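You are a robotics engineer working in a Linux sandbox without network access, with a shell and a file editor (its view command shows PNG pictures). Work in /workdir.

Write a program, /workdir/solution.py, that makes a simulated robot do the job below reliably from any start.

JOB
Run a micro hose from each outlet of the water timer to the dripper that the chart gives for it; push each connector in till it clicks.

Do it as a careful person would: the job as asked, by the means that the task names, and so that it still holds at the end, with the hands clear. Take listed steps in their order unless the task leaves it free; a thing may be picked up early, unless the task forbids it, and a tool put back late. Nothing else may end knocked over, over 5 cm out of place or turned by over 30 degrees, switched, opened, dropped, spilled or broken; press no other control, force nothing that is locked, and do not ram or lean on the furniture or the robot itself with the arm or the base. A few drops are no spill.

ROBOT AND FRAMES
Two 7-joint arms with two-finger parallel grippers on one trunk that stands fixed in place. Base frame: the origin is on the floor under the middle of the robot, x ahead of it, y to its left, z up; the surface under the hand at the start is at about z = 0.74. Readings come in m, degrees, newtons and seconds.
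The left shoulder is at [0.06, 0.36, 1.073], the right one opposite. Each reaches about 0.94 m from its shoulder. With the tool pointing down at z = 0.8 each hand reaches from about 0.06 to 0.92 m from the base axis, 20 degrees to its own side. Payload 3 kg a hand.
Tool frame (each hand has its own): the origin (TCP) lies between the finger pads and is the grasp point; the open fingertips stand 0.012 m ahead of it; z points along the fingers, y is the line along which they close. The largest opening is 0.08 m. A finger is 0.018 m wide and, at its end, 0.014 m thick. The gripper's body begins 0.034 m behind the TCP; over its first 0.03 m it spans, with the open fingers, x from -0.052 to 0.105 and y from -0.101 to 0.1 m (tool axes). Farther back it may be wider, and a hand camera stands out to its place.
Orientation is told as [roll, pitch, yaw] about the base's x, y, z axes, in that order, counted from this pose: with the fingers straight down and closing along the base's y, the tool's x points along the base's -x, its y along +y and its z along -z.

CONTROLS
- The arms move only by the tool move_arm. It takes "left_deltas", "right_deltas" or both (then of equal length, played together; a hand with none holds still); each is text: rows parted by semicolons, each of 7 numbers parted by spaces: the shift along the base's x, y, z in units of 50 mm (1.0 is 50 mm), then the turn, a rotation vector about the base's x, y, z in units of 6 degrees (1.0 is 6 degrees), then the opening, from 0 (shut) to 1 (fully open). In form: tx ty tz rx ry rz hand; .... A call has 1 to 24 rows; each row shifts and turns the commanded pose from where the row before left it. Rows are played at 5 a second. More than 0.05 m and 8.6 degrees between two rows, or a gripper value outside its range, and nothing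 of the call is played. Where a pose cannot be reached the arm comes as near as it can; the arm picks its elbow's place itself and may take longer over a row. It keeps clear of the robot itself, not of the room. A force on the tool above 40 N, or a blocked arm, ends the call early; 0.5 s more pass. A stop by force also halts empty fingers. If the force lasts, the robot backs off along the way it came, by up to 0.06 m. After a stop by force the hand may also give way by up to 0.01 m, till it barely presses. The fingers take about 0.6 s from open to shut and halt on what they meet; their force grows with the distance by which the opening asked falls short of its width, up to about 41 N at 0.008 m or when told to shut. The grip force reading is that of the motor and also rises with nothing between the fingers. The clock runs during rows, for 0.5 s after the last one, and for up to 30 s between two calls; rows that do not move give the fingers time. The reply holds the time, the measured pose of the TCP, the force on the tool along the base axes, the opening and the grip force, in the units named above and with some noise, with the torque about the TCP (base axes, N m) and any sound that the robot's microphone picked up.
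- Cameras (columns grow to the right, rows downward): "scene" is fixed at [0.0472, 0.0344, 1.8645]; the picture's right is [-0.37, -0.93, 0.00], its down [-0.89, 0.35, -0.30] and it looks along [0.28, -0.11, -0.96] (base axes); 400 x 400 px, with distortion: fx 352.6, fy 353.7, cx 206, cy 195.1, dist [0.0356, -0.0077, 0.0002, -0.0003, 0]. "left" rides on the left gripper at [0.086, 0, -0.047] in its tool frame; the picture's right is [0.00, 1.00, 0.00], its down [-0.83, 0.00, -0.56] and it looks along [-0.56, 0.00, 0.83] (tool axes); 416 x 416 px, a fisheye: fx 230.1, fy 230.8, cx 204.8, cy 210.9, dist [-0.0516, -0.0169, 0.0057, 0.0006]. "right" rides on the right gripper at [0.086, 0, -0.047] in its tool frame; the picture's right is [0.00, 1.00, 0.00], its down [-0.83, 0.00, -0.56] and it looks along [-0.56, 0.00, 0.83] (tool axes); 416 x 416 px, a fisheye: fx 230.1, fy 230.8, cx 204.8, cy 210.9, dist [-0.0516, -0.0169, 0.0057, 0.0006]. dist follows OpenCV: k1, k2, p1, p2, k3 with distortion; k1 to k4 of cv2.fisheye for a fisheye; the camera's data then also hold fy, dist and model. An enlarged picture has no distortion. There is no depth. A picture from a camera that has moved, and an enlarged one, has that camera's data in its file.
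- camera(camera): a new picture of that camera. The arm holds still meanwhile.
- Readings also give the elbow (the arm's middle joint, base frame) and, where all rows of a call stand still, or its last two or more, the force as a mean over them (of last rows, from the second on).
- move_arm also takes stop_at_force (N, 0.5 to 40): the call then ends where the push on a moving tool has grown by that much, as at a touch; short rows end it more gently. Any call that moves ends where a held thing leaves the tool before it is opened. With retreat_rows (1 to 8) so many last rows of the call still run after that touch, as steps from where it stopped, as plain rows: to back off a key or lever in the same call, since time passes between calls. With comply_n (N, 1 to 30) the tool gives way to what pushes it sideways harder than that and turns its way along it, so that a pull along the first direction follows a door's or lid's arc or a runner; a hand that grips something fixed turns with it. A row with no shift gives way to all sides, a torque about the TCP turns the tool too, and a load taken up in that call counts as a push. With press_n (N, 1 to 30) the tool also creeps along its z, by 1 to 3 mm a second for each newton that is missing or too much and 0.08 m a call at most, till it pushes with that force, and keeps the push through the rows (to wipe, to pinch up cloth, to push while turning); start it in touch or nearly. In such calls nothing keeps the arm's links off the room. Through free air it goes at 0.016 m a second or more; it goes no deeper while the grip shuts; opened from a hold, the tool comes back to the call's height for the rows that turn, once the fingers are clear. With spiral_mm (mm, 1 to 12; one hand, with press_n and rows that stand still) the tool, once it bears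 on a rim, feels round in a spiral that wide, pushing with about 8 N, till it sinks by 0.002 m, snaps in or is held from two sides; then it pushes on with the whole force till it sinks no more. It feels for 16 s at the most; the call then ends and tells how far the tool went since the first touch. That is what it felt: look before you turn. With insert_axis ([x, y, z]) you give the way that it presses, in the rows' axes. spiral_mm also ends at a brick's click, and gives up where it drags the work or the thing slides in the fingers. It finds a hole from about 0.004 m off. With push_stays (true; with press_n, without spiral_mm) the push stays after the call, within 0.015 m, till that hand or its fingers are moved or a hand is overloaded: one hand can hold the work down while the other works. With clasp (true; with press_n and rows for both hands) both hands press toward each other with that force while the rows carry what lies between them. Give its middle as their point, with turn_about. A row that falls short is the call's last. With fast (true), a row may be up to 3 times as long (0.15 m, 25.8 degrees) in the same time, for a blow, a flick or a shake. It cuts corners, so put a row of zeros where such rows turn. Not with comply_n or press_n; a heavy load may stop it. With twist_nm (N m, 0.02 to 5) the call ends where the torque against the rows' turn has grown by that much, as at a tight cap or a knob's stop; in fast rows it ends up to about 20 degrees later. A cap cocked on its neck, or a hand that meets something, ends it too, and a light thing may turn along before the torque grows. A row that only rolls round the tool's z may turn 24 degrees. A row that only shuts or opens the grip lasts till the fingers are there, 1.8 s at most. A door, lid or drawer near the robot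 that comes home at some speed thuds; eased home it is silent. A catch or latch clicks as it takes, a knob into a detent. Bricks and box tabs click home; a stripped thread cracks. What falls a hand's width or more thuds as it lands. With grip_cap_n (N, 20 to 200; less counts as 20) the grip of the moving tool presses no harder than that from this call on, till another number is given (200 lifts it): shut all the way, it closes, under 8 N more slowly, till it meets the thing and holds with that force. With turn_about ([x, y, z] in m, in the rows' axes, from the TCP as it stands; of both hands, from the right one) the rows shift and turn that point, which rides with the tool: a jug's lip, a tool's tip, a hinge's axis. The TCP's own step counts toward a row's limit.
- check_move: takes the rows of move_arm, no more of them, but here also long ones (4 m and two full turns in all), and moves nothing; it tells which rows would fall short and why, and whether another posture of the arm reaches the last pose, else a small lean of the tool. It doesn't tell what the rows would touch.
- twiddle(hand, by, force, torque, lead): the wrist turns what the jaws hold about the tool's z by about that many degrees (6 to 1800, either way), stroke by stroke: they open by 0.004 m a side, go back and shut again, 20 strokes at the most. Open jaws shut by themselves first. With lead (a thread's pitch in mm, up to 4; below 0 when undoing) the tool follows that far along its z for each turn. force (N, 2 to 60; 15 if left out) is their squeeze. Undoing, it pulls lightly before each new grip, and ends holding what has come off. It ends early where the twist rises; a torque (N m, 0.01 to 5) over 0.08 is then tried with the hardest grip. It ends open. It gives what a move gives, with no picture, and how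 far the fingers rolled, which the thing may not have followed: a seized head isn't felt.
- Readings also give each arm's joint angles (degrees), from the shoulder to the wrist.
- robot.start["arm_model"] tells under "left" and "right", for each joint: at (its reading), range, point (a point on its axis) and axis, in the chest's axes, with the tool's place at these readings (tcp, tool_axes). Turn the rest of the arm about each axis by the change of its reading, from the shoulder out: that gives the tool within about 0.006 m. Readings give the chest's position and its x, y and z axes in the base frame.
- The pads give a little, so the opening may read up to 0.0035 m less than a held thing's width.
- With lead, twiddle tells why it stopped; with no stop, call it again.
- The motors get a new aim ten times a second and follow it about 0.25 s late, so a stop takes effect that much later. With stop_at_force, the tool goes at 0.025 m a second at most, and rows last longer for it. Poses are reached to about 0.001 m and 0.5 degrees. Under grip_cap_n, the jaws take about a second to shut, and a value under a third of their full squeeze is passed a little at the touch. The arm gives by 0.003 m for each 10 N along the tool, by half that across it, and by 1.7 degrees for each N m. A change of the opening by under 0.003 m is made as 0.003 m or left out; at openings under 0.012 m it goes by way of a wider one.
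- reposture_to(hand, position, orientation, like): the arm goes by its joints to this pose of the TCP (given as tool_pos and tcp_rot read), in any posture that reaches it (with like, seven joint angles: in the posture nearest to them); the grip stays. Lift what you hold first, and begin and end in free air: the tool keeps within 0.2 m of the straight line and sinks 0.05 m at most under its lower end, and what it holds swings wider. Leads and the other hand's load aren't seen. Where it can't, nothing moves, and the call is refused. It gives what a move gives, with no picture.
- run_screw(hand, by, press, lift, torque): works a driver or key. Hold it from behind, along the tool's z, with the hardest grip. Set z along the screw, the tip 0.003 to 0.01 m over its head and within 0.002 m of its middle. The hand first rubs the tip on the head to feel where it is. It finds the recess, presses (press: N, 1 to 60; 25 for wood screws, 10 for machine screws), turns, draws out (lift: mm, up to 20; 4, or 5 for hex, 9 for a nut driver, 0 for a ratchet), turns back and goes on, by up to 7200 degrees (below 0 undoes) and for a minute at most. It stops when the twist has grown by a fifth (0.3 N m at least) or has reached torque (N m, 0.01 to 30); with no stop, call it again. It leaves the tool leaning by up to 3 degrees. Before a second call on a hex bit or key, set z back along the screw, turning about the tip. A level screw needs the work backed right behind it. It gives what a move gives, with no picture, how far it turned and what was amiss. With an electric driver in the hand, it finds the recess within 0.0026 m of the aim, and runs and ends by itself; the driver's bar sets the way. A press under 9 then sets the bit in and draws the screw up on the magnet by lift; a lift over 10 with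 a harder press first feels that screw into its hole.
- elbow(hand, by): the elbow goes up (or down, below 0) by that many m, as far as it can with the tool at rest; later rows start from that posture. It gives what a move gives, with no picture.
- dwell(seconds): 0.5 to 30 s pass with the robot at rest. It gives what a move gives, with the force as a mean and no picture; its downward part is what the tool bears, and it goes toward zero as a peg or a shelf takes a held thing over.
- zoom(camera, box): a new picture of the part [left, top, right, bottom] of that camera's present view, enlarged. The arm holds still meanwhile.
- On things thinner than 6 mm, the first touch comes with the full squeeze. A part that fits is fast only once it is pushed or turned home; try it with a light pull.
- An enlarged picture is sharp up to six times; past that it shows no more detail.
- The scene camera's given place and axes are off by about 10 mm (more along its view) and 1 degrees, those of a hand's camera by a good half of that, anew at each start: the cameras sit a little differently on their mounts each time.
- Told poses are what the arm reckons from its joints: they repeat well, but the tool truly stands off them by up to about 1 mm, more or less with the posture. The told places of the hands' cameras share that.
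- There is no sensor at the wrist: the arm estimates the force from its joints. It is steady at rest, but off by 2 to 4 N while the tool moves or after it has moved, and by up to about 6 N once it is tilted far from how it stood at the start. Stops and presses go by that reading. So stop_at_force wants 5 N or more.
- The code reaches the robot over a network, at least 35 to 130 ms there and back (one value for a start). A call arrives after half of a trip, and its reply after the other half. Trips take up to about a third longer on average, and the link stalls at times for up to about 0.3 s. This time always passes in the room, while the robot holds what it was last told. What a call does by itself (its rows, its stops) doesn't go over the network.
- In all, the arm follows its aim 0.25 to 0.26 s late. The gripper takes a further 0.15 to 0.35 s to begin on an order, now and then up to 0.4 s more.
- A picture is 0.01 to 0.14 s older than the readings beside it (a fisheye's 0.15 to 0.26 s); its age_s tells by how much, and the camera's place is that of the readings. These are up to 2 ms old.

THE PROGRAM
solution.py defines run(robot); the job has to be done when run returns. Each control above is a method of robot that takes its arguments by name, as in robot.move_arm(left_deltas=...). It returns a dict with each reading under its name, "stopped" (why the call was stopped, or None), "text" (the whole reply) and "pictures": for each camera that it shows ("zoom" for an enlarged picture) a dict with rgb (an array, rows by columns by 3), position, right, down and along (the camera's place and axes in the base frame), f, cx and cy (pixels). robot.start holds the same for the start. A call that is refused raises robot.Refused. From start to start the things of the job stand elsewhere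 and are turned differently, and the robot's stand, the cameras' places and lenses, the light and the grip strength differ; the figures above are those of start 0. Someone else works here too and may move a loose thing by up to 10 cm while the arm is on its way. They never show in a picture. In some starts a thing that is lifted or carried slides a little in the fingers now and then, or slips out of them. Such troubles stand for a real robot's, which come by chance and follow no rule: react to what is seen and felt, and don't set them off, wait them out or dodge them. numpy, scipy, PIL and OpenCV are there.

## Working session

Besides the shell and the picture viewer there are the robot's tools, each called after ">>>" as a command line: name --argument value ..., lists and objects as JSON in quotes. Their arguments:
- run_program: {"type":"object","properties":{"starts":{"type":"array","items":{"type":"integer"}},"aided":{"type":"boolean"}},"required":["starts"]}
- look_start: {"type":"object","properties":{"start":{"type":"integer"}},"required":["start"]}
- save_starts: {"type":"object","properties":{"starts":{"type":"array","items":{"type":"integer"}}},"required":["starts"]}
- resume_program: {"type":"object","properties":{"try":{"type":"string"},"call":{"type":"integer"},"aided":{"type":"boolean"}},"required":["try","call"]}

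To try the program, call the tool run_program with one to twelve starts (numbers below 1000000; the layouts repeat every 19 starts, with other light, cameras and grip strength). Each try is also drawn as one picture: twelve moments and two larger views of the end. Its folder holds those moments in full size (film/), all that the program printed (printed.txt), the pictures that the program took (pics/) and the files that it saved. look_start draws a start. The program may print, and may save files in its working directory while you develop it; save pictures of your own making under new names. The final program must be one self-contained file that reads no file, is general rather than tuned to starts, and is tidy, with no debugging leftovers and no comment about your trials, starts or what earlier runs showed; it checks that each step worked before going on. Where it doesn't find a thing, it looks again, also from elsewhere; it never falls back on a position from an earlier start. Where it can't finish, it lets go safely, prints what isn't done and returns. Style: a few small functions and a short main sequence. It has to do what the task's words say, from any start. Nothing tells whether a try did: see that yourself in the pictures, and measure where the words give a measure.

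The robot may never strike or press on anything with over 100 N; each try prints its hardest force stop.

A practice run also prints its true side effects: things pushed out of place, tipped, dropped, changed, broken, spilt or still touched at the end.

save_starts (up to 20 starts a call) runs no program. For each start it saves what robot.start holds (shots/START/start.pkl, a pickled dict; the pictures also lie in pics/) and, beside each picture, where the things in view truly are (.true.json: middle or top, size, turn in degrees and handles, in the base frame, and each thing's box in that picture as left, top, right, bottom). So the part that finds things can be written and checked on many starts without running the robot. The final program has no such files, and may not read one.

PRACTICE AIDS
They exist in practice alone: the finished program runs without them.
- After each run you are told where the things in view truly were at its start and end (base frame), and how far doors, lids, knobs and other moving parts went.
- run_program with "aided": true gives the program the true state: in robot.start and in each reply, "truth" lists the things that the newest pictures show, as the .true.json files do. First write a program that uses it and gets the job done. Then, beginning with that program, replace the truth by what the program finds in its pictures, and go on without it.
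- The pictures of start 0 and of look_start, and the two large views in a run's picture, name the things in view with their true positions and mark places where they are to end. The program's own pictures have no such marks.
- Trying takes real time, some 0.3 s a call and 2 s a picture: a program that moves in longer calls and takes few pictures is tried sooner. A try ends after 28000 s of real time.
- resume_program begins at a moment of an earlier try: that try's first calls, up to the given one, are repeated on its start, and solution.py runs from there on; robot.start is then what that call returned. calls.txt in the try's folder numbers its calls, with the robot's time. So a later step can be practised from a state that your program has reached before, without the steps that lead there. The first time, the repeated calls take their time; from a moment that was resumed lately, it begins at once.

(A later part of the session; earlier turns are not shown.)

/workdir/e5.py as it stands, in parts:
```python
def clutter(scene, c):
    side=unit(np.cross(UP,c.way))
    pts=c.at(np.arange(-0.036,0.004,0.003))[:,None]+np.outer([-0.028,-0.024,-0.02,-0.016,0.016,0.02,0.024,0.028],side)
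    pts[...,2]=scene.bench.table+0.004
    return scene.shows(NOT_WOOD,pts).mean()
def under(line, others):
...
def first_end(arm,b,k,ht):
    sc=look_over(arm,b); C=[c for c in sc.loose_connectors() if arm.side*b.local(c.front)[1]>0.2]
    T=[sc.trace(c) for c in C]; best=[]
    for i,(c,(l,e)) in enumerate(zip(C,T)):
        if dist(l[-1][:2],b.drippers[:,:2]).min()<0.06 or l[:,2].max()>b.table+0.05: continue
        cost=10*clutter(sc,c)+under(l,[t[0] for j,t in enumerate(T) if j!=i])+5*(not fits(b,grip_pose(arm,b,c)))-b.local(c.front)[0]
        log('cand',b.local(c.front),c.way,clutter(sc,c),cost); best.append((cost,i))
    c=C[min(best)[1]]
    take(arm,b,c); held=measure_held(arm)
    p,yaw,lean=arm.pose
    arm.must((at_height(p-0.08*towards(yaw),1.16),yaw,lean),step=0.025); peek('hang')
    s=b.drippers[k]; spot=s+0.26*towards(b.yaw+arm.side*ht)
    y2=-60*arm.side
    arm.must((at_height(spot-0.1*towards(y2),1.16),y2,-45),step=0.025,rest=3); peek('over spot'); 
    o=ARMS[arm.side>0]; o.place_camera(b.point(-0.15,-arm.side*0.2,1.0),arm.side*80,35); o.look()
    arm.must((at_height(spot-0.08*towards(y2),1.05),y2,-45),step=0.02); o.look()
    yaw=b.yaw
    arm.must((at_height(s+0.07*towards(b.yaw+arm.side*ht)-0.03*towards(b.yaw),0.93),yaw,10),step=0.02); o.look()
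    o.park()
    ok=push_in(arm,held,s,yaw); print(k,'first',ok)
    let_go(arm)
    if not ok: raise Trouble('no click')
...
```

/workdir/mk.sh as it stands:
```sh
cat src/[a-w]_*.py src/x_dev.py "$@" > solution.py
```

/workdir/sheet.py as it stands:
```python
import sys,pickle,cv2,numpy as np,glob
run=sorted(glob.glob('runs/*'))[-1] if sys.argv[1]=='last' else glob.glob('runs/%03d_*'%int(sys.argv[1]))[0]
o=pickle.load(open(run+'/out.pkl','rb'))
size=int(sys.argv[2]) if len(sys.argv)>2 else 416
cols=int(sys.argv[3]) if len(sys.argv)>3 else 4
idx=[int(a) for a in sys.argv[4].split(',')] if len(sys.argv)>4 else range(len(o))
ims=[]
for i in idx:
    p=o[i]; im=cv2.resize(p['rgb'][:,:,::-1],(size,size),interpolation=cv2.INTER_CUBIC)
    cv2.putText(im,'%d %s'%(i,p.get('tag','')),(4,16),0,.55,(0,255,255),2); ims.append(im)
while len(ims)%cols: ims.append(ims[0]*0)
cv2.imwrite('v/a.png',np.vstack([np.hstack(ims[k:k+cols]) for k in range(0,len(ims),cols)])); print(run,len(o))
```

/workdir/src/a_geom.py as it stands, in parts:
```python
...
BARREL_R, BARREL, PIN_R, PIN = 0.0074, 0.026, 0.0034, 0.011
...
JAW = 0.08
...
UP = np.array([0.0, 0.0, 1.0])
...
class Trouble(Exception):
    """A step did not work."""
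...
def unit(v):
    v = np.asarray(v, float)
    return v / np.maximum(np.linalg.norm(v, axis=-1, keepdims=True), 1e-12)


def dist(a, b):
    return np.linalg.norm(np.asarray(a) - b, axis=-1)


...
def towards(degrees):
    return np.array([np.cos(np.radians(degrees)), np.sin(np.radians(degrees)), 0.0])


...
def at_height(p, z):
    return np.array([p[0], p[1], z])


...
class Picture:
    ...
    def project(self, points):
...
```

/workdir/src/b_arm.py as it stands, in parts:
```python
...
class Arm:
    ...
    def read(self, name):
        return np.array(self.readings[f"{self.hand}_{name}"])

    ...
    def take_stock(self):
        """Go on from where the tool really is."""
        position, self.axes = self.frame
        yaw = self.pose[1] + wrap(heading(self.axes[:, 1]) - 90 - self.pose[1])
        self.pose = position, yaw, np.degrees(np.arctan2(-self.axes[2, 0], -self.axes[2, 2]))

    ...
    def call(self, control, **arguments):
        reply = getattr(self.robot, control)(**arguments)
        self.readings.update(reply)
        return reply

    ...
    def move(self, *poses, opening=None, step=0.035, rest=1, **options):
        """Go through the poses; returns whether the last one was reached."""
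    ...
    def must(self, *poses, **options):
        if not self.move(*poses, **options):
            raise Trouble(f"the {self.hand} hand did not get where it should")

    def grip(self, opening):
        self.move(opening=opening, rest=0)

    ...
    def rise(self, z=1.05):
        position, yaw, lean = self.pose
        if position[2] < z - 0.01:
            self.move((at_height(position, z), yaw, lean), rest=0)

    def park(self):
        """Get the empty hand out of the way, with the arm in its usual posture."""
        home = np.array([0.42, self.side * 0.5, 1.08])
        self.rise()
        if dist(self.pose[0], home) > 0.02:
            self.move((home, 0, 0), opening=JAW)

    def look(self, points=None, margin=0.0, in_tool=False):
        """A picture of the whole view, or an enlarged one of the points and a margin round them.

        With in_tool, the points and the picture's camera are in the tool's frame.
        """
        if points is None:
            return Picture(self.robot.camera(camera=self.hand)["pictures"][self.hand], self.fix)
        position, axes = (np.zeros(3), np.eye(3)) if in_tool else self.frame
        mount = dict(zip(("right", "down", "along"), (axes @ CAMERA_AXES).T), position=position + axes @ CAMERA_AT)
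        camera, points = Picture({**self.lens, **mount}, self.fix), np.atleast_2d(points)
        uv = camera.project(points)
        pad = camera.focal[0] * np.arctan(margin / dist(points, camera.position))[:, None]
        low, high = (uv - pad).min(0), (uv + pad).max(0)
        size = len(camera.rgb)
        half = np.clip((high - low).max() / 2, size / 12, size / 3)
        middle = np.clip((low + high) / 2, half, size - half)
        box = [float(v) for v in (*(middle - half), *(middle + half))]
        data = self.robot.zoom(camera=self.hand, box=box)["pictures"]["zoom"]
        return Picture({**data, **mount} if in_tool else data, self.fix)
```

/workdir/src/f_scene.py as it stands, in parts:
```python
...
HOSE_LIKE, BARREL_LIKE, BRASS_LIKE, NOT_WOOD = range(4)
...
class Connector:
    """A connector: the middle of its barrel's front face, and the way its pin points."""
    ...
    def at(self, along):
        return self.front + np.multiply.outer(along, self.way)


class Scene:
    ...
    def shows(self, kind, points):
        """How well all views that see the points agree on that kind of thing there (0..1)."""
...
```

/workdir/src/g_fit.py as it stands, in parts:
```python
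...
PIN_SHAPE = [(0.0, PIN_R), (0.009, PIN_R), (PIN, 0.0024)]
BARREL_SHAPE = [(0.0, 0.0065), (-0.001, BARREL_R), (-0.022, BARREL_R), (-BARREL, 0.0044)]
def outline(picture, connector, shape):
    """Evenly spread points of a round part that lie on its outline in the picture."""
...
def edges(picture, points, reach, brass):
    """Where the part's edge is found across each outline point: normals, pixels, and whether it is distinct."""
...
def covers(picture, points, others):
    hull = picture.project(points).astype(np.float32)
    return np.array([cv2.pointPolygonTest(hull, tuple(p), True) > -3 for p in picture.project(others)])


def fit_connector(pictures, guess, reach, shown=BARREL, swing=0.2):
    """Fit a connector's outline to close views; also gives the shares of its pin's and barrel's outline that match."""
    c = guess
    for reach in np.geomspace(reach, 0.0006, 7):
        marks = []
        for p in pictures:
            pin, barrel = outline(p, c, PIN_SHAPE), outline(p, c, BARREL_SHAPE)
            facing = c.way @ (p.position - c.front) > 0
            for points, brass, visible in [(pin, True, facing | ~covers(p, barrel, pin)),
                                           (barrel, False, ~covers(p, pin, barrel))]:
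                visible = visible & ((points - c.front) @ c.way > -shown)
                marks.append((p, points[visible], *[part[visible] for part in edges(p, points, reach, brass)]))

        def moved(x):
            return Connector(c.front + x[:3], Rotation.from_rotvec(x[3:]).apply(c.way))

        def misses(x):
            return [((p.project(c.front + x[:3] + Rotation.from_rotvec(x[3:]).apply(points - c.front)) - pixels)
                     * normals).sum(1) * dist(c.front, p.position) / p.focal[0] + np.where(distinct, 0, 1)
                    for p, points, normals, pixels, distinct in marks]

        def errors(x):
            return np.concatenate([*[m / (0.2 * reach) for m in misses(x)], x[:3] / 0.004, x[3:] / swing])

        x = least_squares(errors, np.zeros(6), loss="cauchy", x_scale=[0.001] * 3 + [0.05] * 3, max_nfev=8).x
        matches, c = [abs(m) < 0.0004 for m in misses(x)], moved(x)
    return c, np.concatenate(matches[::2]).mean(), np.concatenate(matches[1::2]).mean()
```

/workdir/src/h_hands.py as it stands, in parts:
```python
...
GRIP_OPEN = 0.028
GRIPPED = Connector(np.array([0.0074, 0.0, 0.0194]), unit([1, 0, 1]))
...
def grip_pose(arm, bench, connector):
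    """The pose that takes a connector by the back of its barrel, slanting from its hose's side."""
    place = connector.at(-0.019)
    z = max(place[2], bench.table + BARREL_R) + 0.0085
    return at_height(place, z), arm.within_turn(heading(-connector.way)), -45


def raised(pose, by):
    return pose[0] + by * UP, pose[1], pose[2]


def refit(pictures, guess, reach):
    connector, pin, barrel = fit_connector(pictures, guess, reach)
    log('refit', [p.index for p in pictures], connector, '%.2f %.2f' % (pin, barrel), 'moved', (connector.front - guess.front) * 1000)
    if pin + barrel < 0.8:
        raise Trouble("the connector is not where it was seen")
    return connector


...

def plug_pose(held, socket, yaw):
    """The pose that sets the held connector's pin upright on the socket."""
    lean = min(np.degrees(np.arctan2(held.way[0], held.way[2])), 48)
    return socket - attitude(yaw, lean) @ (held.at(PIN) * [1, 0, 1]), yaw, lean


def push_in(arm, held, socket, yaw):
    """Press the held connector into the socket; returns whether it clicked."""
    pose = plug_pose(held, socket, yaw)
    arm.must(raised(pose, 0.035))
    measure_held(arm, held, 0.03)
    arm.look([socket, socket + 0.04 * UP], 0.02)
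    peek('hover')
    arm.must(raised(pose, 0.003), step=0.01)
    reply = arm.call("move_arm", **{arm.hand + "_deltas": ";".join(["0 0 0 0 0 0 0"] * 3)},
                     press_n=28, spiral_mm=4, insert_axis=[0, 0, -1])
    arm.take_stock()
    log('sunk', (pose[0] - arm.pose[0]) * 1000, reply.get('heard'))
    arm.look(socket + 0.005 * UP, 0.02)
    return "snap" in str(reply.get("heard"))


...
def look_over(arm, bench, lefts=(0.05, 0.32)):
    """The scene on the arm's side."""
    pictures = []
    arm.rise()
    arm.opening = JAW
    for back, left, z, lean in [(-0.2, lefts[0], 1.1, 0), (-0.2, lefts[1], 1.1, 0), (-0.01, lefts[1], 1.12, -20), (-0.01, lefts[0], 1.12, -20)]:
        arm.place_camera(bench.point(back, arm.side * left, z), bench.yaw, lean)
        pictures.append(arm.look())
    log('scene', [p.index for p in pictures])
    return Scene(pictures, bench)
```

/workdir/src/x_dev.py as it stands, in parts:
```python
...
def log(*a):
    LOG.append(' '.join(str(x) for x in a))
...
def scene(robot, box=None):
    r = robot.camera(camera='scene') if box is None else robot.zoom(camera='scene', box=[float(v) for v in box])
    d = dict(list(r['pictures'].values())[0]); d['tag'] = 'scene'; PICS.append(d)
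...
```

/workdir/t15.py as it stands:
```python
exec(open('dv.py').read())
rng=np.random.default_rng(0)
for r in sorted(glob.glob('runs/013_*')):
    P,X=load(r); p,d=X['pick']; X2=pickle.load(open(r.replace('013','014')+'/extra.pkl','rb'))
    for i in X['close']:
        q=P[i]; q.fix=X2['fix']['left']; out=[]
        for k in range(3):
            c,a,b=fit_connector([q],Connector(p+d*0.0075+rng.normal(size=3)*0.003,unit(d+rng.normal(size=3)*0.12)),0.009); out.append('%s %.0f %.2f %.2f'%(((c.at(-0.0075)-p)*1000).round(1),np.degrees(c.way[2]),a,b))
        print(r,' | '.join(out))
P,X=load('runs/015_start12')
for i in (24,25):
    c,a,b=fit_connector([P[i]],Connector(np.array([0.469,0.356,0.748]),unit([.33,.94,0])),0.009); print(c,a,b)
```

```bash
cd /workdir && python - <<'E'
s=open('src/g_fit.py').read()
i=s.index('def fit_connector')
s=s[:i]+'''def fit_outline(picture, c, reach, shown, swing):
    """Move a connector till its outline lies on the picture's edges; also gives how well its pin and barrel match."""
    for reach in np.geomspace(reach, 0.0006, 7):
        pin, barrel = outline(picture, c, PIN_SHAPE), outline(picture, c, BARREL_SHAPE)
        facing = c.way @ (picture.position - c.front) > 0
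        visible = np.concatenate([facing | ~covers(picture, barrel, pin), ~covers(picture, pin, barrel)])
        points = np.vstack([pin, barrel]) - c.front
        visible &= points @ c.way > -shown
        found = zip(edges(picture, pin, reach, brass=True), edges(picture, barrel, reach, brass=False))
        normals, pixels, distinct = (np.concatenate(part) for part in found)

        def misses(x):
            moved = picture.project(c.front + x[:3] + Rotation.from_rotvec(x[3:]).apply(points))
            return ((moved - pixels) * normals).sum(1) * dist(c.front, picture.position) / picture.focal[0]

        def errors(x):
            return np.concatenate([misses(x)[visible & distinct] / (0.2 * reach), x[:3] / 0.004, x[3:] / swing])

        x = least_squares(errors, np.zeros(6), loss="cauchy", x_scale=[0.001] * 3 + [0.05] * 3, max_nfev=8).x
        match = distinct / (1 + (misses(x) / 0.0003) ** 2)
        c = Connector(c.front + x[:3], Rotation.from_rotvec(x[3:]).apply(c.way))
    on_pin = np.arange(len(points)) < len(pin)
    return c, match[visible & on_pin].mean(), match[visible & ~on_pin].mean()


def fit_connector(picture, guess, reach, shown=BARREL):
    """The best fit from the guess, and from the guess tipped towards and away from the camera."""
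    view = unit(picture.position - guess.front)
    starts = [Connector(guess.front, unit(guess.way + tip * view)) for tip in (0, 0.25, -0.25)]
    return max((fit_outline(picture, c, reach, shown, 0.2) for c in starts), key=lambda fit: fit[1] + fit[2])
'''
open('src/g_fit.py','w').write(s)
s=open('src/h_hands.py').read()
i=s.index('def refit'); j=s.index('def plug_pose')
s=s[:i]+'''def refit(arm, guess, margin):
    """Look closely at a connector on the table."""
    picture = arm.look(guess.at(-0.007), margin)
    connector, pin, barrel = fit_connector(picture, guess, 0.009)
    log('refit', picture.index, connector, '%.2f %.2f' % (pin, barrel), 'moved', (connector.front - guess.front) * 1000)
    if pin + barrel < 0.8:
        raise Trouble("the connector is not where it was seen")
    return connector


def take(arm, bench, connector):
    """Grip a connector on the table and lift it a little."""
    position, yaw, _ = grip_pose(arm, bench, connector)
    arm.rise()
    arm.must((at_height(position, 1.02), yaw, -10), (position + 0.11 * UP, yaw, -10), opening=GRIP_OPEN)
    connector = refit(arm, connector, 0.04)
    pose = grip_pose(arm, bench, connector)
    arm.must(raised(pose, 0.06), raised(pose, 0.02), step=0.015)
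    connector = refit(arm, connector, 0.032)
    pose = at_height(grip_pose(arm, bench, connector)[0], pose[0][2]), *grip_pose(arm, bench, connector)[1:]
    arm.must(raised(pose, 0.016), rest=0)
    arm.move(pose, step=0.008, stop_at_force=10)
    if arm.pose[0][2] > pose[0][2] + 0.002:
        raise Trouble("something lies under the hand")
    shift = (refit(arm, connector, 0.028).at(-0.019) - pose[0]) @ towards(pose[1])
    if abs(shift) > 0.0015:
        arm.must((arm.pose[0] + shift * towards(pose[1]), *pose[1:]), step=0.008)
    arm.grip(0)
    arm.must(raised(arm.pose, 0.05), step=0.015)


def measure_held(arm, guess=GRIPPED):
    """The connector in the tool's frame, or None if the hand holds none."""
    picture = arm.look(guess.at(0.002), 0.017, in_tool=True)
    held, pin, barrel = fit_connector(picture, guess, 0.005, shown=0.008) if guess is GRIPPED else fit_outline(picture, guess, 0.003, 0.008, 0.01)
    log('held', picture.index, held.at(PIN) * 1000, '%.1f' % np.degrees(np.arctan2(held.way[0], held.way[2])), '%.2f %.2f' % (pin, barrel), arm.read('grip_width'))
    if pin < 0.5 or not 0.011 < arm.read("grip_width") < 0.0165:
        return None
    return held


'''+s[j:]
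s=s.replace("measure_held(arm, held, 0.03)","measure_held(arm, held)")
open('src/h_hands.py','w').write(s)
s=open('e5.py').read()
s=s.replace("    return scene.shows(NOT_WOOD,pts).mean()","    box=c.at(np.arange(-0.1,-0.055,0.004))[:,None]+np.outer(np.arange(-0.02,0.021,0.004),side); box[...,2]=scene.bench.table+0.01\n    return scene.shows(NOT_WOOD,pts).mean()+0.3*(scene.shows(BARREL_LIKE,box).max()>0.7)")
open('e5.py','w').write(s)
E
sed -i 's/fit_connector(\[q\]/fit_connector(q/; s/fit_connector(\[P\[i\]\]/fit_connector(P[i]/' t15.py; python t15.py | tail -6; sh mk.sh e5.py
```

```text
runs/013_start16 [ 0.3 -1.2  0.8] -0 0.92 0.77 | [ 0.3 -1.1  0.5] -1 0.92 0.76 | [ 0.3 -1.2  0.8] -0 0.92 0.77
runs/013_start16 [ 0.8 -1.5  1.1] -2 0.89 0.84 | [ 0.8 -1.5  1.1] -2 0.88 0.84 | [ 0.8 -1.5  1.1] -2 0.88 0.84
runs/013_start8 [ 2.1  0.4 -0.5] -1 0.90 0.83 | [ 2.   0.5 -1. ] -1 0.89 0.86 | [ 2.   0.5 -1. ] -1 0.87 0.86
runs/013_start8 [ 2.  -0.7  1. ] -2 0.87 0.90 | [ 2.  -0.7  1.1] -2 0.87 0.90 | [ 2.  -0.7  1.1] -2 0.87 0.90
Connector(front=array([0.4683, 0.3533, 0.7457]), way=array([ 0.3351,  0.9406, -0.0542])) 0.869338886474001 0.7717431855681144
Connector(front=array([0.4688, 0.3539, 0.7463]), way=array([ 0.3281,  0.9422, -0.0676])) 0.9025947137655166 0.811758514214195
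```

>>> run_program --starts '[12]'

```text
start 12: the program crashed; ended at 93 s after 60 calls; force stops 0; side effects: dw hose0 is still touched; picture: runs/016_start12/film.png
truly, at the start (base frame, m): micro hose middle [0.403, 0.171, 0.746]; hose connector middle [0.466, 0.347, 0.747], turned 162.0 degrees; hose connector middle [0.343, -0.005, 0.747], turned -17.0 degrees; micro hose middle [0.324, -0.292, 0.744]; hose connector middle [0.325, -0.105, 0.747], turned 179.0 degrees; hose connector middle [0.323, -0.478, 0.747], turned 179.0 degrees; micro hose middle [0.367, 0.11, 0.744]; hose connector middle [0.384, 0.29, 0.747], turned 160.0 degrees; hose connector middle [0.37, -0.074, 0.747], turned 175.0 degrees; micro hose middle [0.366, -0.348, 0.744]; hose connector middle [0.368, -0.161, 0.747], turned 179.0 degrees; hose connector middle [0.365, -0.534, 0.747], turned 179.0 degrees; micro hose middle [0.44, 0.101, 0.745]; hose connector middle [0.427, 0.287, 0.748], turned -86.0 degrees; hose connector middle [0.449, -0.084, 0.747], turned -171.0 degrees; micro hose middle [0.412, -0.294, 0.744]
truly, at the end (base frame, m): micro hose middle [0.403, 0.171, 0.745]; hose connector middle [0.465, 0.346, 0.748], turned 93.0 degrees; hose connector middle [0.343, -0.005, 0.748], turned -17.0 degrees; micro hose middle [0.324, -0.292, 0.744]; hose connector middle [0.325, -0.105, 0.747], turned 179.0 degrees; hose connector middle [0.323, -0.478, 0.747], turned 179.0 degrees; micro hose middle [0.367, 0.11, 0.744]; hose connector middle [0.384, 0.29, 0.748], turned -19.0 degrees; hose connector middle [0.37, -0.074, 0.748], turned -5.0 degrees; micro hose middle [0.366, -0.348, 0.744]; hose connector middle [0.368, -0.161, 0.747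], turned 179.0 degrees; hose connector middle [0.365, -0.534, 0.747], turned 179.0 degrees; micro hose middle [0.44, 0.101, 0.745]; hose connector middle [0.427, 0.287, 0.748], turned -86.0 degrees; hose connector middle [0.45, -0.084, 0.748], turned 3.0 degrees; micro hose middle [0.412, -0.294, 0.744]
Traceback (most recent call last):
  File "solution.py", line 866, in run
    for k,ht in zip(ks,(110,138,160)): first_end(arm,b,k,ht)
                                       ~~~~~~~~~^^^^^^^^^^^^
  File "solution.py", line 845, in first_end
    take(arm,b,c); held=measure_held(arm)
    ~~~~^^^^^^^^^
  File "solution.py", line 732, in take
    raise Trouble("something lies under the hand")
<run_path>.Trouble: something lies under the hand
```

```bash
cd /workdir && tail -12 runs/016_start12/log.txt | cut -c1-420; python sheet.py 16 520 3 22,24,25
```

```text
    move l 78.6 [0.5722, 0.2213, 1.0455] [-0.1, 20.1, -0.3] F [-1.3, 0.4, 1.3] w 0.0801 q [-55, 42, 85, 105, -30, 90, 40] 
    move l 81.3 [0.5724, -0.0489, 1.0451] [-0.1, 20.0, -0.3] F [-1.2, -0.8, 1.7] w 0.0801 q [-7, 53, 69, 74, -32, 95, 57] 
scene [20, 21, 22, 23]
cand [-0.0948  0.3943  0.7481] [-0.2358  0.9717  0.0126] 0.15116623044013977 1.6064233154708463
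cand [-0.1316  0.397   0.7509] [0.3289 0.9257 0.1866] 0.0 2.1315883567510503
cand [-0.0497  0.4561  0.7477] [0.3164 0.9458 0.0734] 0.3 4.04968941841165
    move l 87.1 [0.4268, 0.2775, 0.8656] [-0.1, 9.8, -76.5] F [-1.4, -0.7, 1.0] w 0.0279 q [-81, 63, 90, 150, -77, 77, -9] 
refit 24 Connector(front=array([0.4255, 0.2943, 0.7482]), way=array([-0.0907,  0.993 , -0.0754])) 0.84 0.82 moved [ 2.5244 -0.1361  0.0794]
    move l 90.0 [0.4266, 0.277, 0.7768] [0.1, 45.0, -84.5] F [-2.7, 0.0, 0.6] w 0.0279 q [-41, 56, 66, 136, -80, 95, 0] 
refit 25 Connector(front=array([0.4257, 0.2943, 0.7468]), way=array([-0.0861,  0.9861, -0.1424])) 0.95 0.78 moved [ 0.2446  0.0221 -1.3696]
    move l 91.0 [0.4271, 0.2771, 0.7729] [0.2, 45.0, -85.0] F [-2.1, 1.4, 2.4] w 0.0279 q [-40, 57, 65, 136, -81, 95, 0] 
    move l 92.6 [0.4274, 0.2773, 0.7601] [0.3, 45.1, -84.8] F [-2.3, 2.1, 3.2] w 0.0279 q [-40, 58, 63, 135, -83, 95, 0] ["stopped in row 4 (left hand): the force on the tool changed by as much as was asked; the commanded pose now lies on the row's line, as far along as the tool got"]
runs/016_start12 26
```

View /workdir/v/a.png

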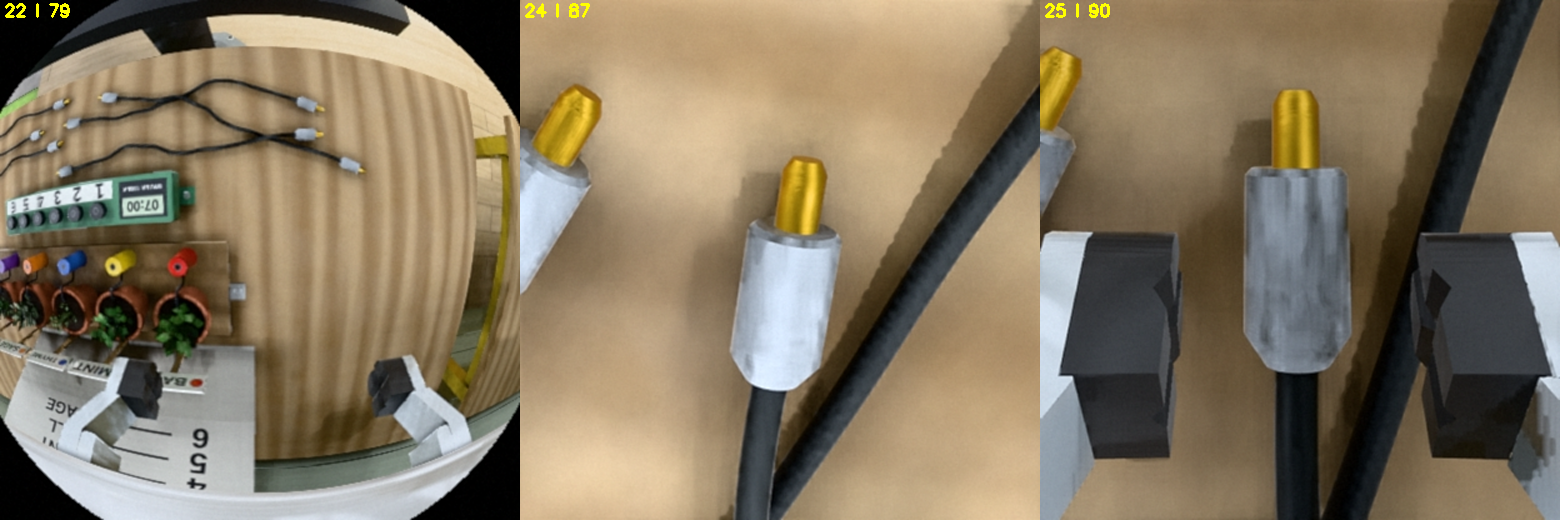

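```bash
cd /workdir && python - <<'E'
s=open('src/b_arm.py').read()
i=s.index('    def park(self):'); j=s.index('    def look(self')
s=s[:i]+'''    def relax(self):
        """Bring the elbow back over the shoulder if it has wandered."""
        angles = self.read("joint angles")
        if abs(angles[2] - angles[0]) > 45:
            try:
                self.call("reposture_to", hand=self.hand, position=self.read("tool_pos").tolist(),
                          orientation=self.read("tcp_rot").tolist(), like=[10, -10, 10, 130, 0, 55, 20])
            except self.robot.Refused as e:
                log('refused', e)
                return
            self.take_stock()

    def park(self):
        """Get the empty hand out of the way."""
        home = np.array([0.42, self.side * 0.5, 1.08])
        self.rise()
        if dist(self.pose[0], home) > 0.02:
            self.move((home, 0, 0), opening=JAW)
        self.relax()

'''+s[j:]
open('src/b_arm.py','w').write(s)
s=open('src/h_hands.py').read()
s=s.replace("        pictures.append(arm.look())\n","        pictures.append(arm.look())\n        arm.relax()\n")
open('src/h_hands.py','w').write(s)
E
sed -i 's/cost=10\*clutter/cost=30*clutter/' e5.py; sh mk.sh e5.py; grep -o 'move . [0-9.]* .*\] F\| q .*' runs/016_start12/log.txt | paste - - | cut -c1-120 | sed -n '1,30p'
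```

```text
move l 3.0 [0.4197, 0.5007, 1.0804] [-0.1, 0.0, 0.0] F	 q [-3, -30, -17, 146, -9, 64, -13] 
move r 5.0 [0.4998, -0.0802, 1.0802] [-0.1, 0.1, -0.1] F	 q [14, -5, 18, 123, 2, 62, 31] 
move r 6.9 [0.5096, -0.1064, 0.9958] [-0.2, 4.9, 0.0] F	 q [12, 2, 17, 127, 2, 55, 28] 
move r 9.0 [0.5394, -0.0958, 0.9866] [0.0, 5.2, -0.4] F	 q [12, 8, 16, 121, 0, 56, 29] 
move r 12.0 [0.5309, -0.0849, 0.9674] [0.1, 0.1, -49.9] F	 q [17, 7, 14, 126, -2, 47, 82] 
move r 15.1 [0.4865, -0.0998, 0.9123] [-0.2, -24.9, 0.3] F	 q [19, 4, 10, 146, -56, 15, 80] 
move r 18.1 [0.5395, -0.1, 0.9396] [-0.3, 0.1, 50.4] F	 q [8, 10, 21, 127, -6, 43, -18] 
move r 21.1 [0.5686, -0.0995, 0.8479] [0.0, 0.1, 0.5] F	 q [16, 24, 11, 123, -8, 34, 32] 
move r 22.9 [0.5449, -0.0996, 0.8568] [0.0, -19.8, 0.3] F	 q [35, 18, -9, 136, -37, 10, 62] 
move r 25.2 [0.5615, -0.0999, 1.0289] [0.0, 0.1, 0.5] F	 q [21, 5, 7, 118, -1, 56, 27] 
move r 27.5 [0.5625, -0.2801, 1.0285] [0.0, 0.1, 0.5] F	 q [11, -4, -2, 130, 0, 54, 9] 
move r 28.5 [0.5627, -0.2797, 1.0491] [0.0, 0.1, 0.5] F	 q [11, -5, -2, 128, 0, 57, 9] 
move r 30.9 [0.4197, -0.5005, 1.08] [0.2, -0.1, 0.1] F	 q [-3, -30, -17, 146, -9, 64, -14] 
move l 35.5 [0.5442, -0.0989, 0.9868] [-0.1, 5.1, 0.5] F	 q [28, 28, 17, 92, -5, 64, 46] 
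move l 38.6 [0.5357, -0.1076, 0.967] [-0.1, 0.1, 50.4] F	 q [37, 26, 8, 98, -4, 56, 98] 
move l 41.7 [0.4881, -0.0989, 0.911] [0.3, -24.9, 0.2] F	 q [45, 21, 3, 119, -43, 30, 84] 
move l 44.9 [0.5411, -0.0984, 0.9397] [-0.2, 0.1, -49.8] F	 q [21, 31, 26, 99, -16, 54, 3] 
move l 47.9 [0.5701, -0.0991, 0.8474] [-0.1, 0.3, -0.1] F	 q [30, 41, 14, 94, -12, 47, 49] 
move l 49.8 [0.5462, -0.0991, 0.8573] [0.1, -19.9, 0.0] F	 q [44, 33, 0, 109, -31, 27, 71] 
move l 52.1 [0.5627, -0.099, 1.029] [-0.3, 0.0, 0.0] F	 q [32, 26, 13, 90, -6, 65, 46] 
move l 54.4 [0.5623, 0.0816, 1.029] [-0.3, -0.1, 0.0] F	 q [20, 7, 9, 116, -1, 57, 30] 
move l 55.3 [0.5625, 0.0813, 1.0493] [-0.3, 0.0, 0.0] F	 q [20, 6, 9, 115, -1, 59, 30] 
move l 58.9 [0.42, 0.5014, 1.0795] [0.0, 0.2, -0.1] F	 q [-2, -30, -18, 146, -10, 64, -13] 
move l 70.0 [0.4983, -0.0984, 1.0496] [-0.2, -44.9, 0.3] F	 q [-6, 16, 62, 119, -75, 49, 102] 
move l 73.7 [0.403, -0.0488, 1.052] [-0.2, 0.1, 0.1] F	 q [-42, 17, 96, 122, -19, 61, 64] 
move l 76.4 [0.4031, 0.2218, 1.0519] [-0.2, 0.1, 0.1] F	 q [-96, 55, 125, 148, -43, 76, 58] 
move l 78.6 [0.5722, 0.2213, 1.0455] [-0.1, 20.1, -0.3] F	 q [-55, 42, 85, 105, -30, 90, 40] 
move l 81.3 [0.5724, -0.0489, 1.0451] [-0.1, 20.0, -0.3] F	 q [-7, 53, 69, 74, -32, 95, 57] 
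move l 87.1 [0.4268, 0.2775, 0.8656] [-0.1, 9.8, -76.5] F	 q [-81, 63, 90, 150, -77, 77, -9] 
move l 90.0 [0.4266, 0.277, 0.7768] [0.1, 45.0, -84.5] F	 q [-41, 56, 66, 136, -80, 95, 0] 
```

>>> run_program --starts '[12]'

```text
start 12: the program crashed; ended at 159 s after 105 calls; force stops 0; side effects: dw hose0 is still touched; picture: runs/017_start12/film.png
truly, at the start (base frame, m): micro hose middle [0.403, 0.171, 0.746]; hose connector middle [0.466, 0.347, 0.747], turned 162.0 degrees; hose connector middle [0.343, -0.005, 0.747], turned -17.0 degrees; micro hose middle [0.324, -0.292, 0.744]; hose connector middle [0.325, -0.105, 0.747], turned 179.0 degrees; hose connector middle [0.323, -0.478, 0.747], turned 179.0 degrees; micro hose middle [0.367, 0.11, 0.744]; hose connector middle [0.384, 0.29, 0.747], turned 160.0 degrees; hose connector middle [0.37, -0.074, 0.747], turned 175.0 degrees; micro hose middle [0.366, -0.348, 0.744]; hose connector middle [0.368, -0.161, 0.747], turned 179.0 degrees; hose connector middle [0.365, -0.534, 0.747], turned 179.0 degrees; micro hose middle [0.44, 0.101, 0.745]; hose connector middle [0.427, 0.287, 0.748], turned -86.0 degrees; hose connector middle [0.449, -0.084, 0.747], turned -171.0 degrees; micro hose middle [0.412, -0.294, 0.744]
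truly, at the end (base frame, m): micro hose middle [0.401, 0.172, 0.744]; hose connector middle [0.466, 0.347, 0.748], turned 73.0 degrees; hose connector middle [0.337, -0.003, 0.748], turned -19.0 degrees; micro hose middle [0.324, -0.292, 0.744]; hose connector middle [0.325, -0.105, 0.747], turned 179.0 degrees; hose connector middle [0.323, -0.478, 0.747], turned 179.0 degrees; micro hose middle [0.592, 0.231, 0.834]; hose connector middle [0.59, 0.125, 0.808], turned 1.0 degrees; hose connector middle [0.507, 0.343, 0.75], turned 172.0 degrees; micro hose middle [0.366, -0.348, 0.744]; hose connector middle [0.368, -0.161, 0.747], turned 179.0 degrees; hose connector middle [0.365, -0.534, 0.747], turned 179.0 degrees; micro hose middle [0.44, 0.101, 0.745]; hose connector middle [0.427, 0.287, 0.748], turned -86.0 degrees; hose connector middle [0.45, -0.084, 0.748], turned 3.0 degrees; micro hose middle [0.412, -0.294, 0.744]
0 first True
Traceback (most recent call last):
  File "solution.py", line 880, in run
    for k,ht in zip(ks,(110,138,160)): first_end(arm,b,k,ht)
                                       ~~~~~~~~~^^^^^^^^^^^^
  File "solution.py", line 859, in first_end
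    take(arm,b,c); held=measure_held(arm)
    ~~~~^^^^^^^^^
  File "solution.py", line 745, in take
    raise Trouble("something lies under the hand")
<run_path>.Trouble: something lies under the hand
```

```bash
cd /workdir && ls && cat mk.sh && wc -l src/*.py e5.py && cat src/a_geom.py src/b_arm.py
```

```text
dv.py
e1.py
e1h.py
e2.py
e2h.py
e3.py
e4.py
e5.py
exp_head.py
mk.sh
pics
runs
sheet.py
shots
solution.py
src
start0
t1.py
t10.py
t11.py
t12.py
t13.py
t14.py
t15.py
t2.py
t3.py
t4.py
t5.py
t6.py
t7.py
t8.py
t9.py
v
cat src/[a-w]_*.py src/x_dev.py "$@" > solution.py
  135 src/a_geom.py
  127 src/b_arm.py
  132 src/c_sockets.py
   63 src/d_survey.py
   48 src/e_chart.py
  110 src/f_scene.py
   73 src/g_fit.py
  119 src/h_hands.py
   31 src/x_dev.py
   45 e5.py
  883 total
"""Run a micro hose from each outlet of the water timer to the dripper that the chart gives for it."""
from dataclasses import dataclass
from itertools import product

import cv2
import numpy as np
from scipy import ndimage
from scipy.optimize import least_squares, linear_sum_assignment
from scipy.spatial.transform import Rotation

# ---------------------------------------------------------------- measures (m)
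TABLE = 0.74
OUTLET_TOP, OUTLET_PITCH = 0.044, 0.042
DRIPPER_TOP, DRIPPER_PITCH = 0.060, 0.090
BARREL_R, BARREL, PIN_R, PIN = 0.0074, 0.026, 0.0034, 0.011
HOSE_R, HOSE = 0.003, 0.343
JAW = 0.08
CAMERA_AT = np.array([0.0858, 0.0, -0.0474])
CAMERA_AXES = np.array([[0, -0.8268, -0.5625], [1, 0, 0], [0, -0.5625, 0.8268]])
UP = np.array([0.0, 0.0, 1.0])
DOWNWARD = np.diag([-1.0, 1.0, -1.0])
HANDS = ("left", "right")


class Trouble(Exception):
    """A step did not work."""


# ---------------------------------------------------------------- geometry
def unit(v):
    v = np.asarray(v, float)
    return v / np.maximum(np.linalg.norm(v, axis=-1, keepdims=True), 1e-12)


def dist(a, b):
    return np.linalg.norm(np.asarray(a) - b, axis=-1)


def turn(axis, degrees):
    return Rotation.from_rotvec(unit(axis) * np.radians(degrees)).as_matrix()


def heading(v):
    return np.degrees(np.arctan2(v[1], v[0]))


def towards(degrees):
    return np.array([np.cos(np.radians(degrees)), np.sin(np.radians(degrees)), 0.0])


def wrap(degrees):
    return (degrees + 180) % 360 - 180


def attitude(yaw, lean=0.0):
    """Tool axes; the fingers point down and, by lean degrees, away from the camera's side."""
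    return turn(UP, yaw) @ turn([0, 1, 0], -lean) @ DOWNWARD


def at_height(p, z):
    return np.array([p[0], p[1], z])


def meet(origins, directions):
    """The point nearest to some rays."""
    across = [np.eye(3) - np.outer(d, d) for d in directions]
    return np.linalg.solve(sum(across), sum(a @ o for a, o in zip(across, origins)))


class Picture:
    """A picture with its camera; fix is the camera's true offset (shift, turn) from its told place."""

    def __init__(self, data, fix):
        self.data, self.fix = data, fix
        self.rgb = data.get("rgb")
        self.focal = np.array([data["f"], data.get("fy", data["f"])])
        self.middle = np.array([data["cx"], data["cy"]])
        self.fisheye = data.get("model") == "fisheye"
        self.told_axes = np.stack([data["right"], data["down"], data["along"]], 1)

    @property
    def position(self):
        return self.data["position"] + self.told_axes @ self.fix[:3]

    @property
    def axes(self):
        return self.told_axes @ Rotation.from_rotvec(self.fix[3:]).as_matrix()

    def _bend(self, angle):
        return 1 + sum(k * angle ** (2 * i + 2) for i, k in enumerate(self.data["dist"]))

    def project(self, points):
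        c = (np.asarray(points) - self.position) @ self.axes
        if self.fisheye:
            r = np.maximum(np.linalg.norm(c[..., :2], axis=-1), 1e-9)
            angle = np.minimum(np.arctan2(r, c[..., 2]), 1.5)
            scale = angle * self._bend(angle) / r
        else:
            scale = 1 / np.maximum(c[..., 2], 1e-6)
        return self.middle + self.focal * c[..., :2] * scale[..., None]

    def rays(self, pixels):
        xy = (np.asarray(pixels) - self.middle) / self.focal
        if self.fisheye:
            r = angle = np.maximum(np.linalg.norm(xy, axis=-1, keepdims=True), 1e-9)
            for _ in range(12):
                angle = r / self._bend(angle)
            xy = xy * np.tan(angle) / r
        return unit(np.concatenate([xy, np.ones_like(xy[..., :1])], -1)) @ self.axes.T

    def on_level(self, pixels, z):
        d = self.rays(pixels)
        return self.position + d * ((z - self.position[2]) / d[..., 2:])

    def sample(self, points):
        """Colours (0..1) at a grid of points, and which of them lie in the picture."""
        uv = self.project(points).astype(np.float32)
        rgb = cv2.remap(self.rgb, uv[..., 0], uv[..., 1], cv2.INTER_CUBIC, borderMode=cv2.BORDER_REPLICATE)
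        return rgb.astype(np.float32) / 255, (uv.min(-1) >= 0) & (uv.max(-1) <= self.rgb.shape[0] - 1)


class Grid:
    """A level grid of points; rows run along the given heading, columns to its left."""

    def __init__(self, centre, half, step, yaw=0.0):
        self.centre, self.step = np.asarray(centre, float), step
        self.axes = np.stack([towards(yaw), towards(yaw + 90)])
        self.half = np.round(np.broadcast_to(half, 2) / step).astype(int)
        self.points = self.point(np.moveaxis(np.indices(2 * self.half + 1), 0, -1))

    def point(self, cell):
        return self.centre + (np.asarray(cell) - self.half) * self.step @ self.axes

    def cell(self, point):
        return (np.asarray(point) - self.centre) @ self.axes.T / self.step + self.half


# ---------------------------------------------------------------- arms
class Arm:
    """One arm with its gripper and camera. A pose is (position, yaw, lean); all arms share the latest readings."""

    def __init__(self, robot, hand, readings):
        self.robot, self.hand, self.readings = robot, hand, readings
        self.side = 1 if hand == "left" else -1
        self.fix = np.zeros(6)
        self.lens = robot.camera(camera=hand)["pictures"][hand]
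        self.opening, self.pose = JAW, (None, 0.0, 0.0)
        self.take_stock()

    def read(self, name):
        return np.array(self.readings[f"{self.hand}_{name}"])

    @property
    def frame(self):
        turned = Rotation.from_euler("xyz", self.read("tcp_rot"), degrees=True).as_matrix()
        return self.read("tool_pos"), turned @ DOWNWARD

    def take_stock(self):
        """Go on from where the tool really is."""
        position, self.axes = self.frame
        yaw = self.pose[1] + wrap(heading(self.axes[:, 1]) - 90 - self.pose[1])
        self.pose = position, yaw, np.degrees(np.arctan2(-self.axes[2, 0], -self.axes[2, 2]))

    def within_turn(self, yaw):
        """The same heading, counted as this wrist can get there."""
        return wrap(yaw + 55 * self.side) - 55 * self.side

    def call(self, control, **arguments):
        reply = getattr(self.robot, control)(**arguments)
        self.readings.update(reply)
        return reply

    def rows(self, poses, step, degrees):
        """The rows that lead from the present pose through the poses."""
        rows, before, axes = [], np.hstack(self.pose), self.axes
        for pose in map(np.hstack, poses):
            n = int(max(1, np.ceil(dist(pose[:3], before[:3]) / step), np.ceil(dist(pose[3:], before[3:]) / degrees)))
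            for between in np.linspace(before, pose, n + 1)[1:]:
                spin = Rotation.from_matrix(attitude(*between[3:]) @ axes.T).as_rotvec(degrees=True)
                rows.append([*(pose - before)[:3] / n / 0.05, *spin / 6, self.opening / JAW])
                axes = attitude(*between[3:])
            before = pose
        return [" ".join(f"{v:.5f}" for v in row) for row in rows]

    def can(self, *poses):
        reply = self.robot.check_move(**{self.hand + "_deltas": ";".join(self.rows(poses, 1.0, 60))})
        return "would fall short" not in reply["text"]

    def move(self, *poses, opening=None, step=0.035, rest=1, **options):
        """Go through the poses; returns whether the last one was reached."""
        self.opening = self.opening if opening is None else opening
        poses = poses or (self.pose,)
        rows = self.rows(poses + poses[-1:] * rest, step, 7)
        for i in range(0, len(rows), 24):
            reply = self.call("move_arm", **{self.hand + "_deltas": ";".join(rows[i:i + 24])}, **options)
            if reply["stopped"]:
                break
        self.pose, self.axes = poses[-1], attitude(*poses[-1][1:])
        position, axes = self.frame
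        reached = not reply["stopped"] and dist(position, self.pose[0]) < 0.004 and np.trace(axes.T @ self.axes) > 2.997
        if not reached:
            self.take_stock()
        return reached

    def must(self, *poses, **options):
        if not self.move(*poses, **options):
            raise Trouble(f"the {self.hand} hand did not get where it should")

    def grip(self, opening):
        self.move(opening=opening, rest=0)

    def place_camera(self, position, yaw, lean):
        return self.move((position - attitude(yaw, lean) @ CAMERA_AT, yaw, lean), rest=2)

    def aim_at(self, point, distance, yaw, lean):
        """Bring the camera to look at the point from that distance."""
        return self.place_camera(point - distance * attitude(yaw, lean) @ CAMERA_AXES @ unit([0, -0.2, 1]), yaw, lean)

    def rise(self, z=1.05):
        position, yaw, lean = self.pose
        if position[2] < z - 0.01:
            self.move((at_height(position, z), yaw, lean), rest=0)

    def relax(self):
        """Bring the elbow back over the shoulder if it has wandered."""
        angles = self.read("joint angles")
        if abs(angles[2] - angles[0]) > 45:
            try:
                self.call("reposture_to", hand=self.hand, position=self.read("tool_pos").tolist(),
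                          orientation=self.read("tcp_rot").tolist(), like=[10, -10, 10, 130, 0, 55, 20])
            except self.robot.Refused as e:
                log('refused', e)
                return
            self.take_stock()

    def park(self):
        """Get the empty hand out of the way."""
        home = np.array([0.42, self.side * 0.5, 1.08])
        self.rise()
        if dist(self.pose[0], home) > 0.02:
            self.move((home, 0, 0), opening=JAW)
        self.relax()

    def look(self, points=None, margin=0.0, in_tool=False):
        """A picture of the whole view, or an enlarged one of the points and a margin round them.

        With in_tool, the points and the picture's camera are in the tool's frame.
        """
        if points is None:
            return Picture(self.robot.camera(camera=self.hand)["pictures"][self.hand], self.fix)
        position, axes = (np.zeros(3), np.eye(3)) if in_tool else self.frame
        mount = dict(zip(("right", "down", "along"), (axes @ CAMERA_AXES).T), position=position + axes @ CAMERA_AT)
        camera, points = Picture({**self.lens, **mount}, self.fix), np.atleast_2d(points)
        uv = camera.project(points)
        pad = camera.focal[0] * np.arctan(margin / dist(points, camera.position))[:, None]
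        low, high = (uv - pad).min(0), (uv + pad).max(0)
        size = len(camera.rgb)
        half = np.clip((high - low).max() / 2, size / 12, size / 3)
        middle = np.clip((low + high) / 2, half, size - half)
        box = [float(v) for v in (*(middle - half), *(middle + half))]
        data = self.robot.zoom(camera=self.hand, box=box)["pictures"]["zoom"]
        return Picture({**data, **mount} if in_tool else data, self.fix)
```

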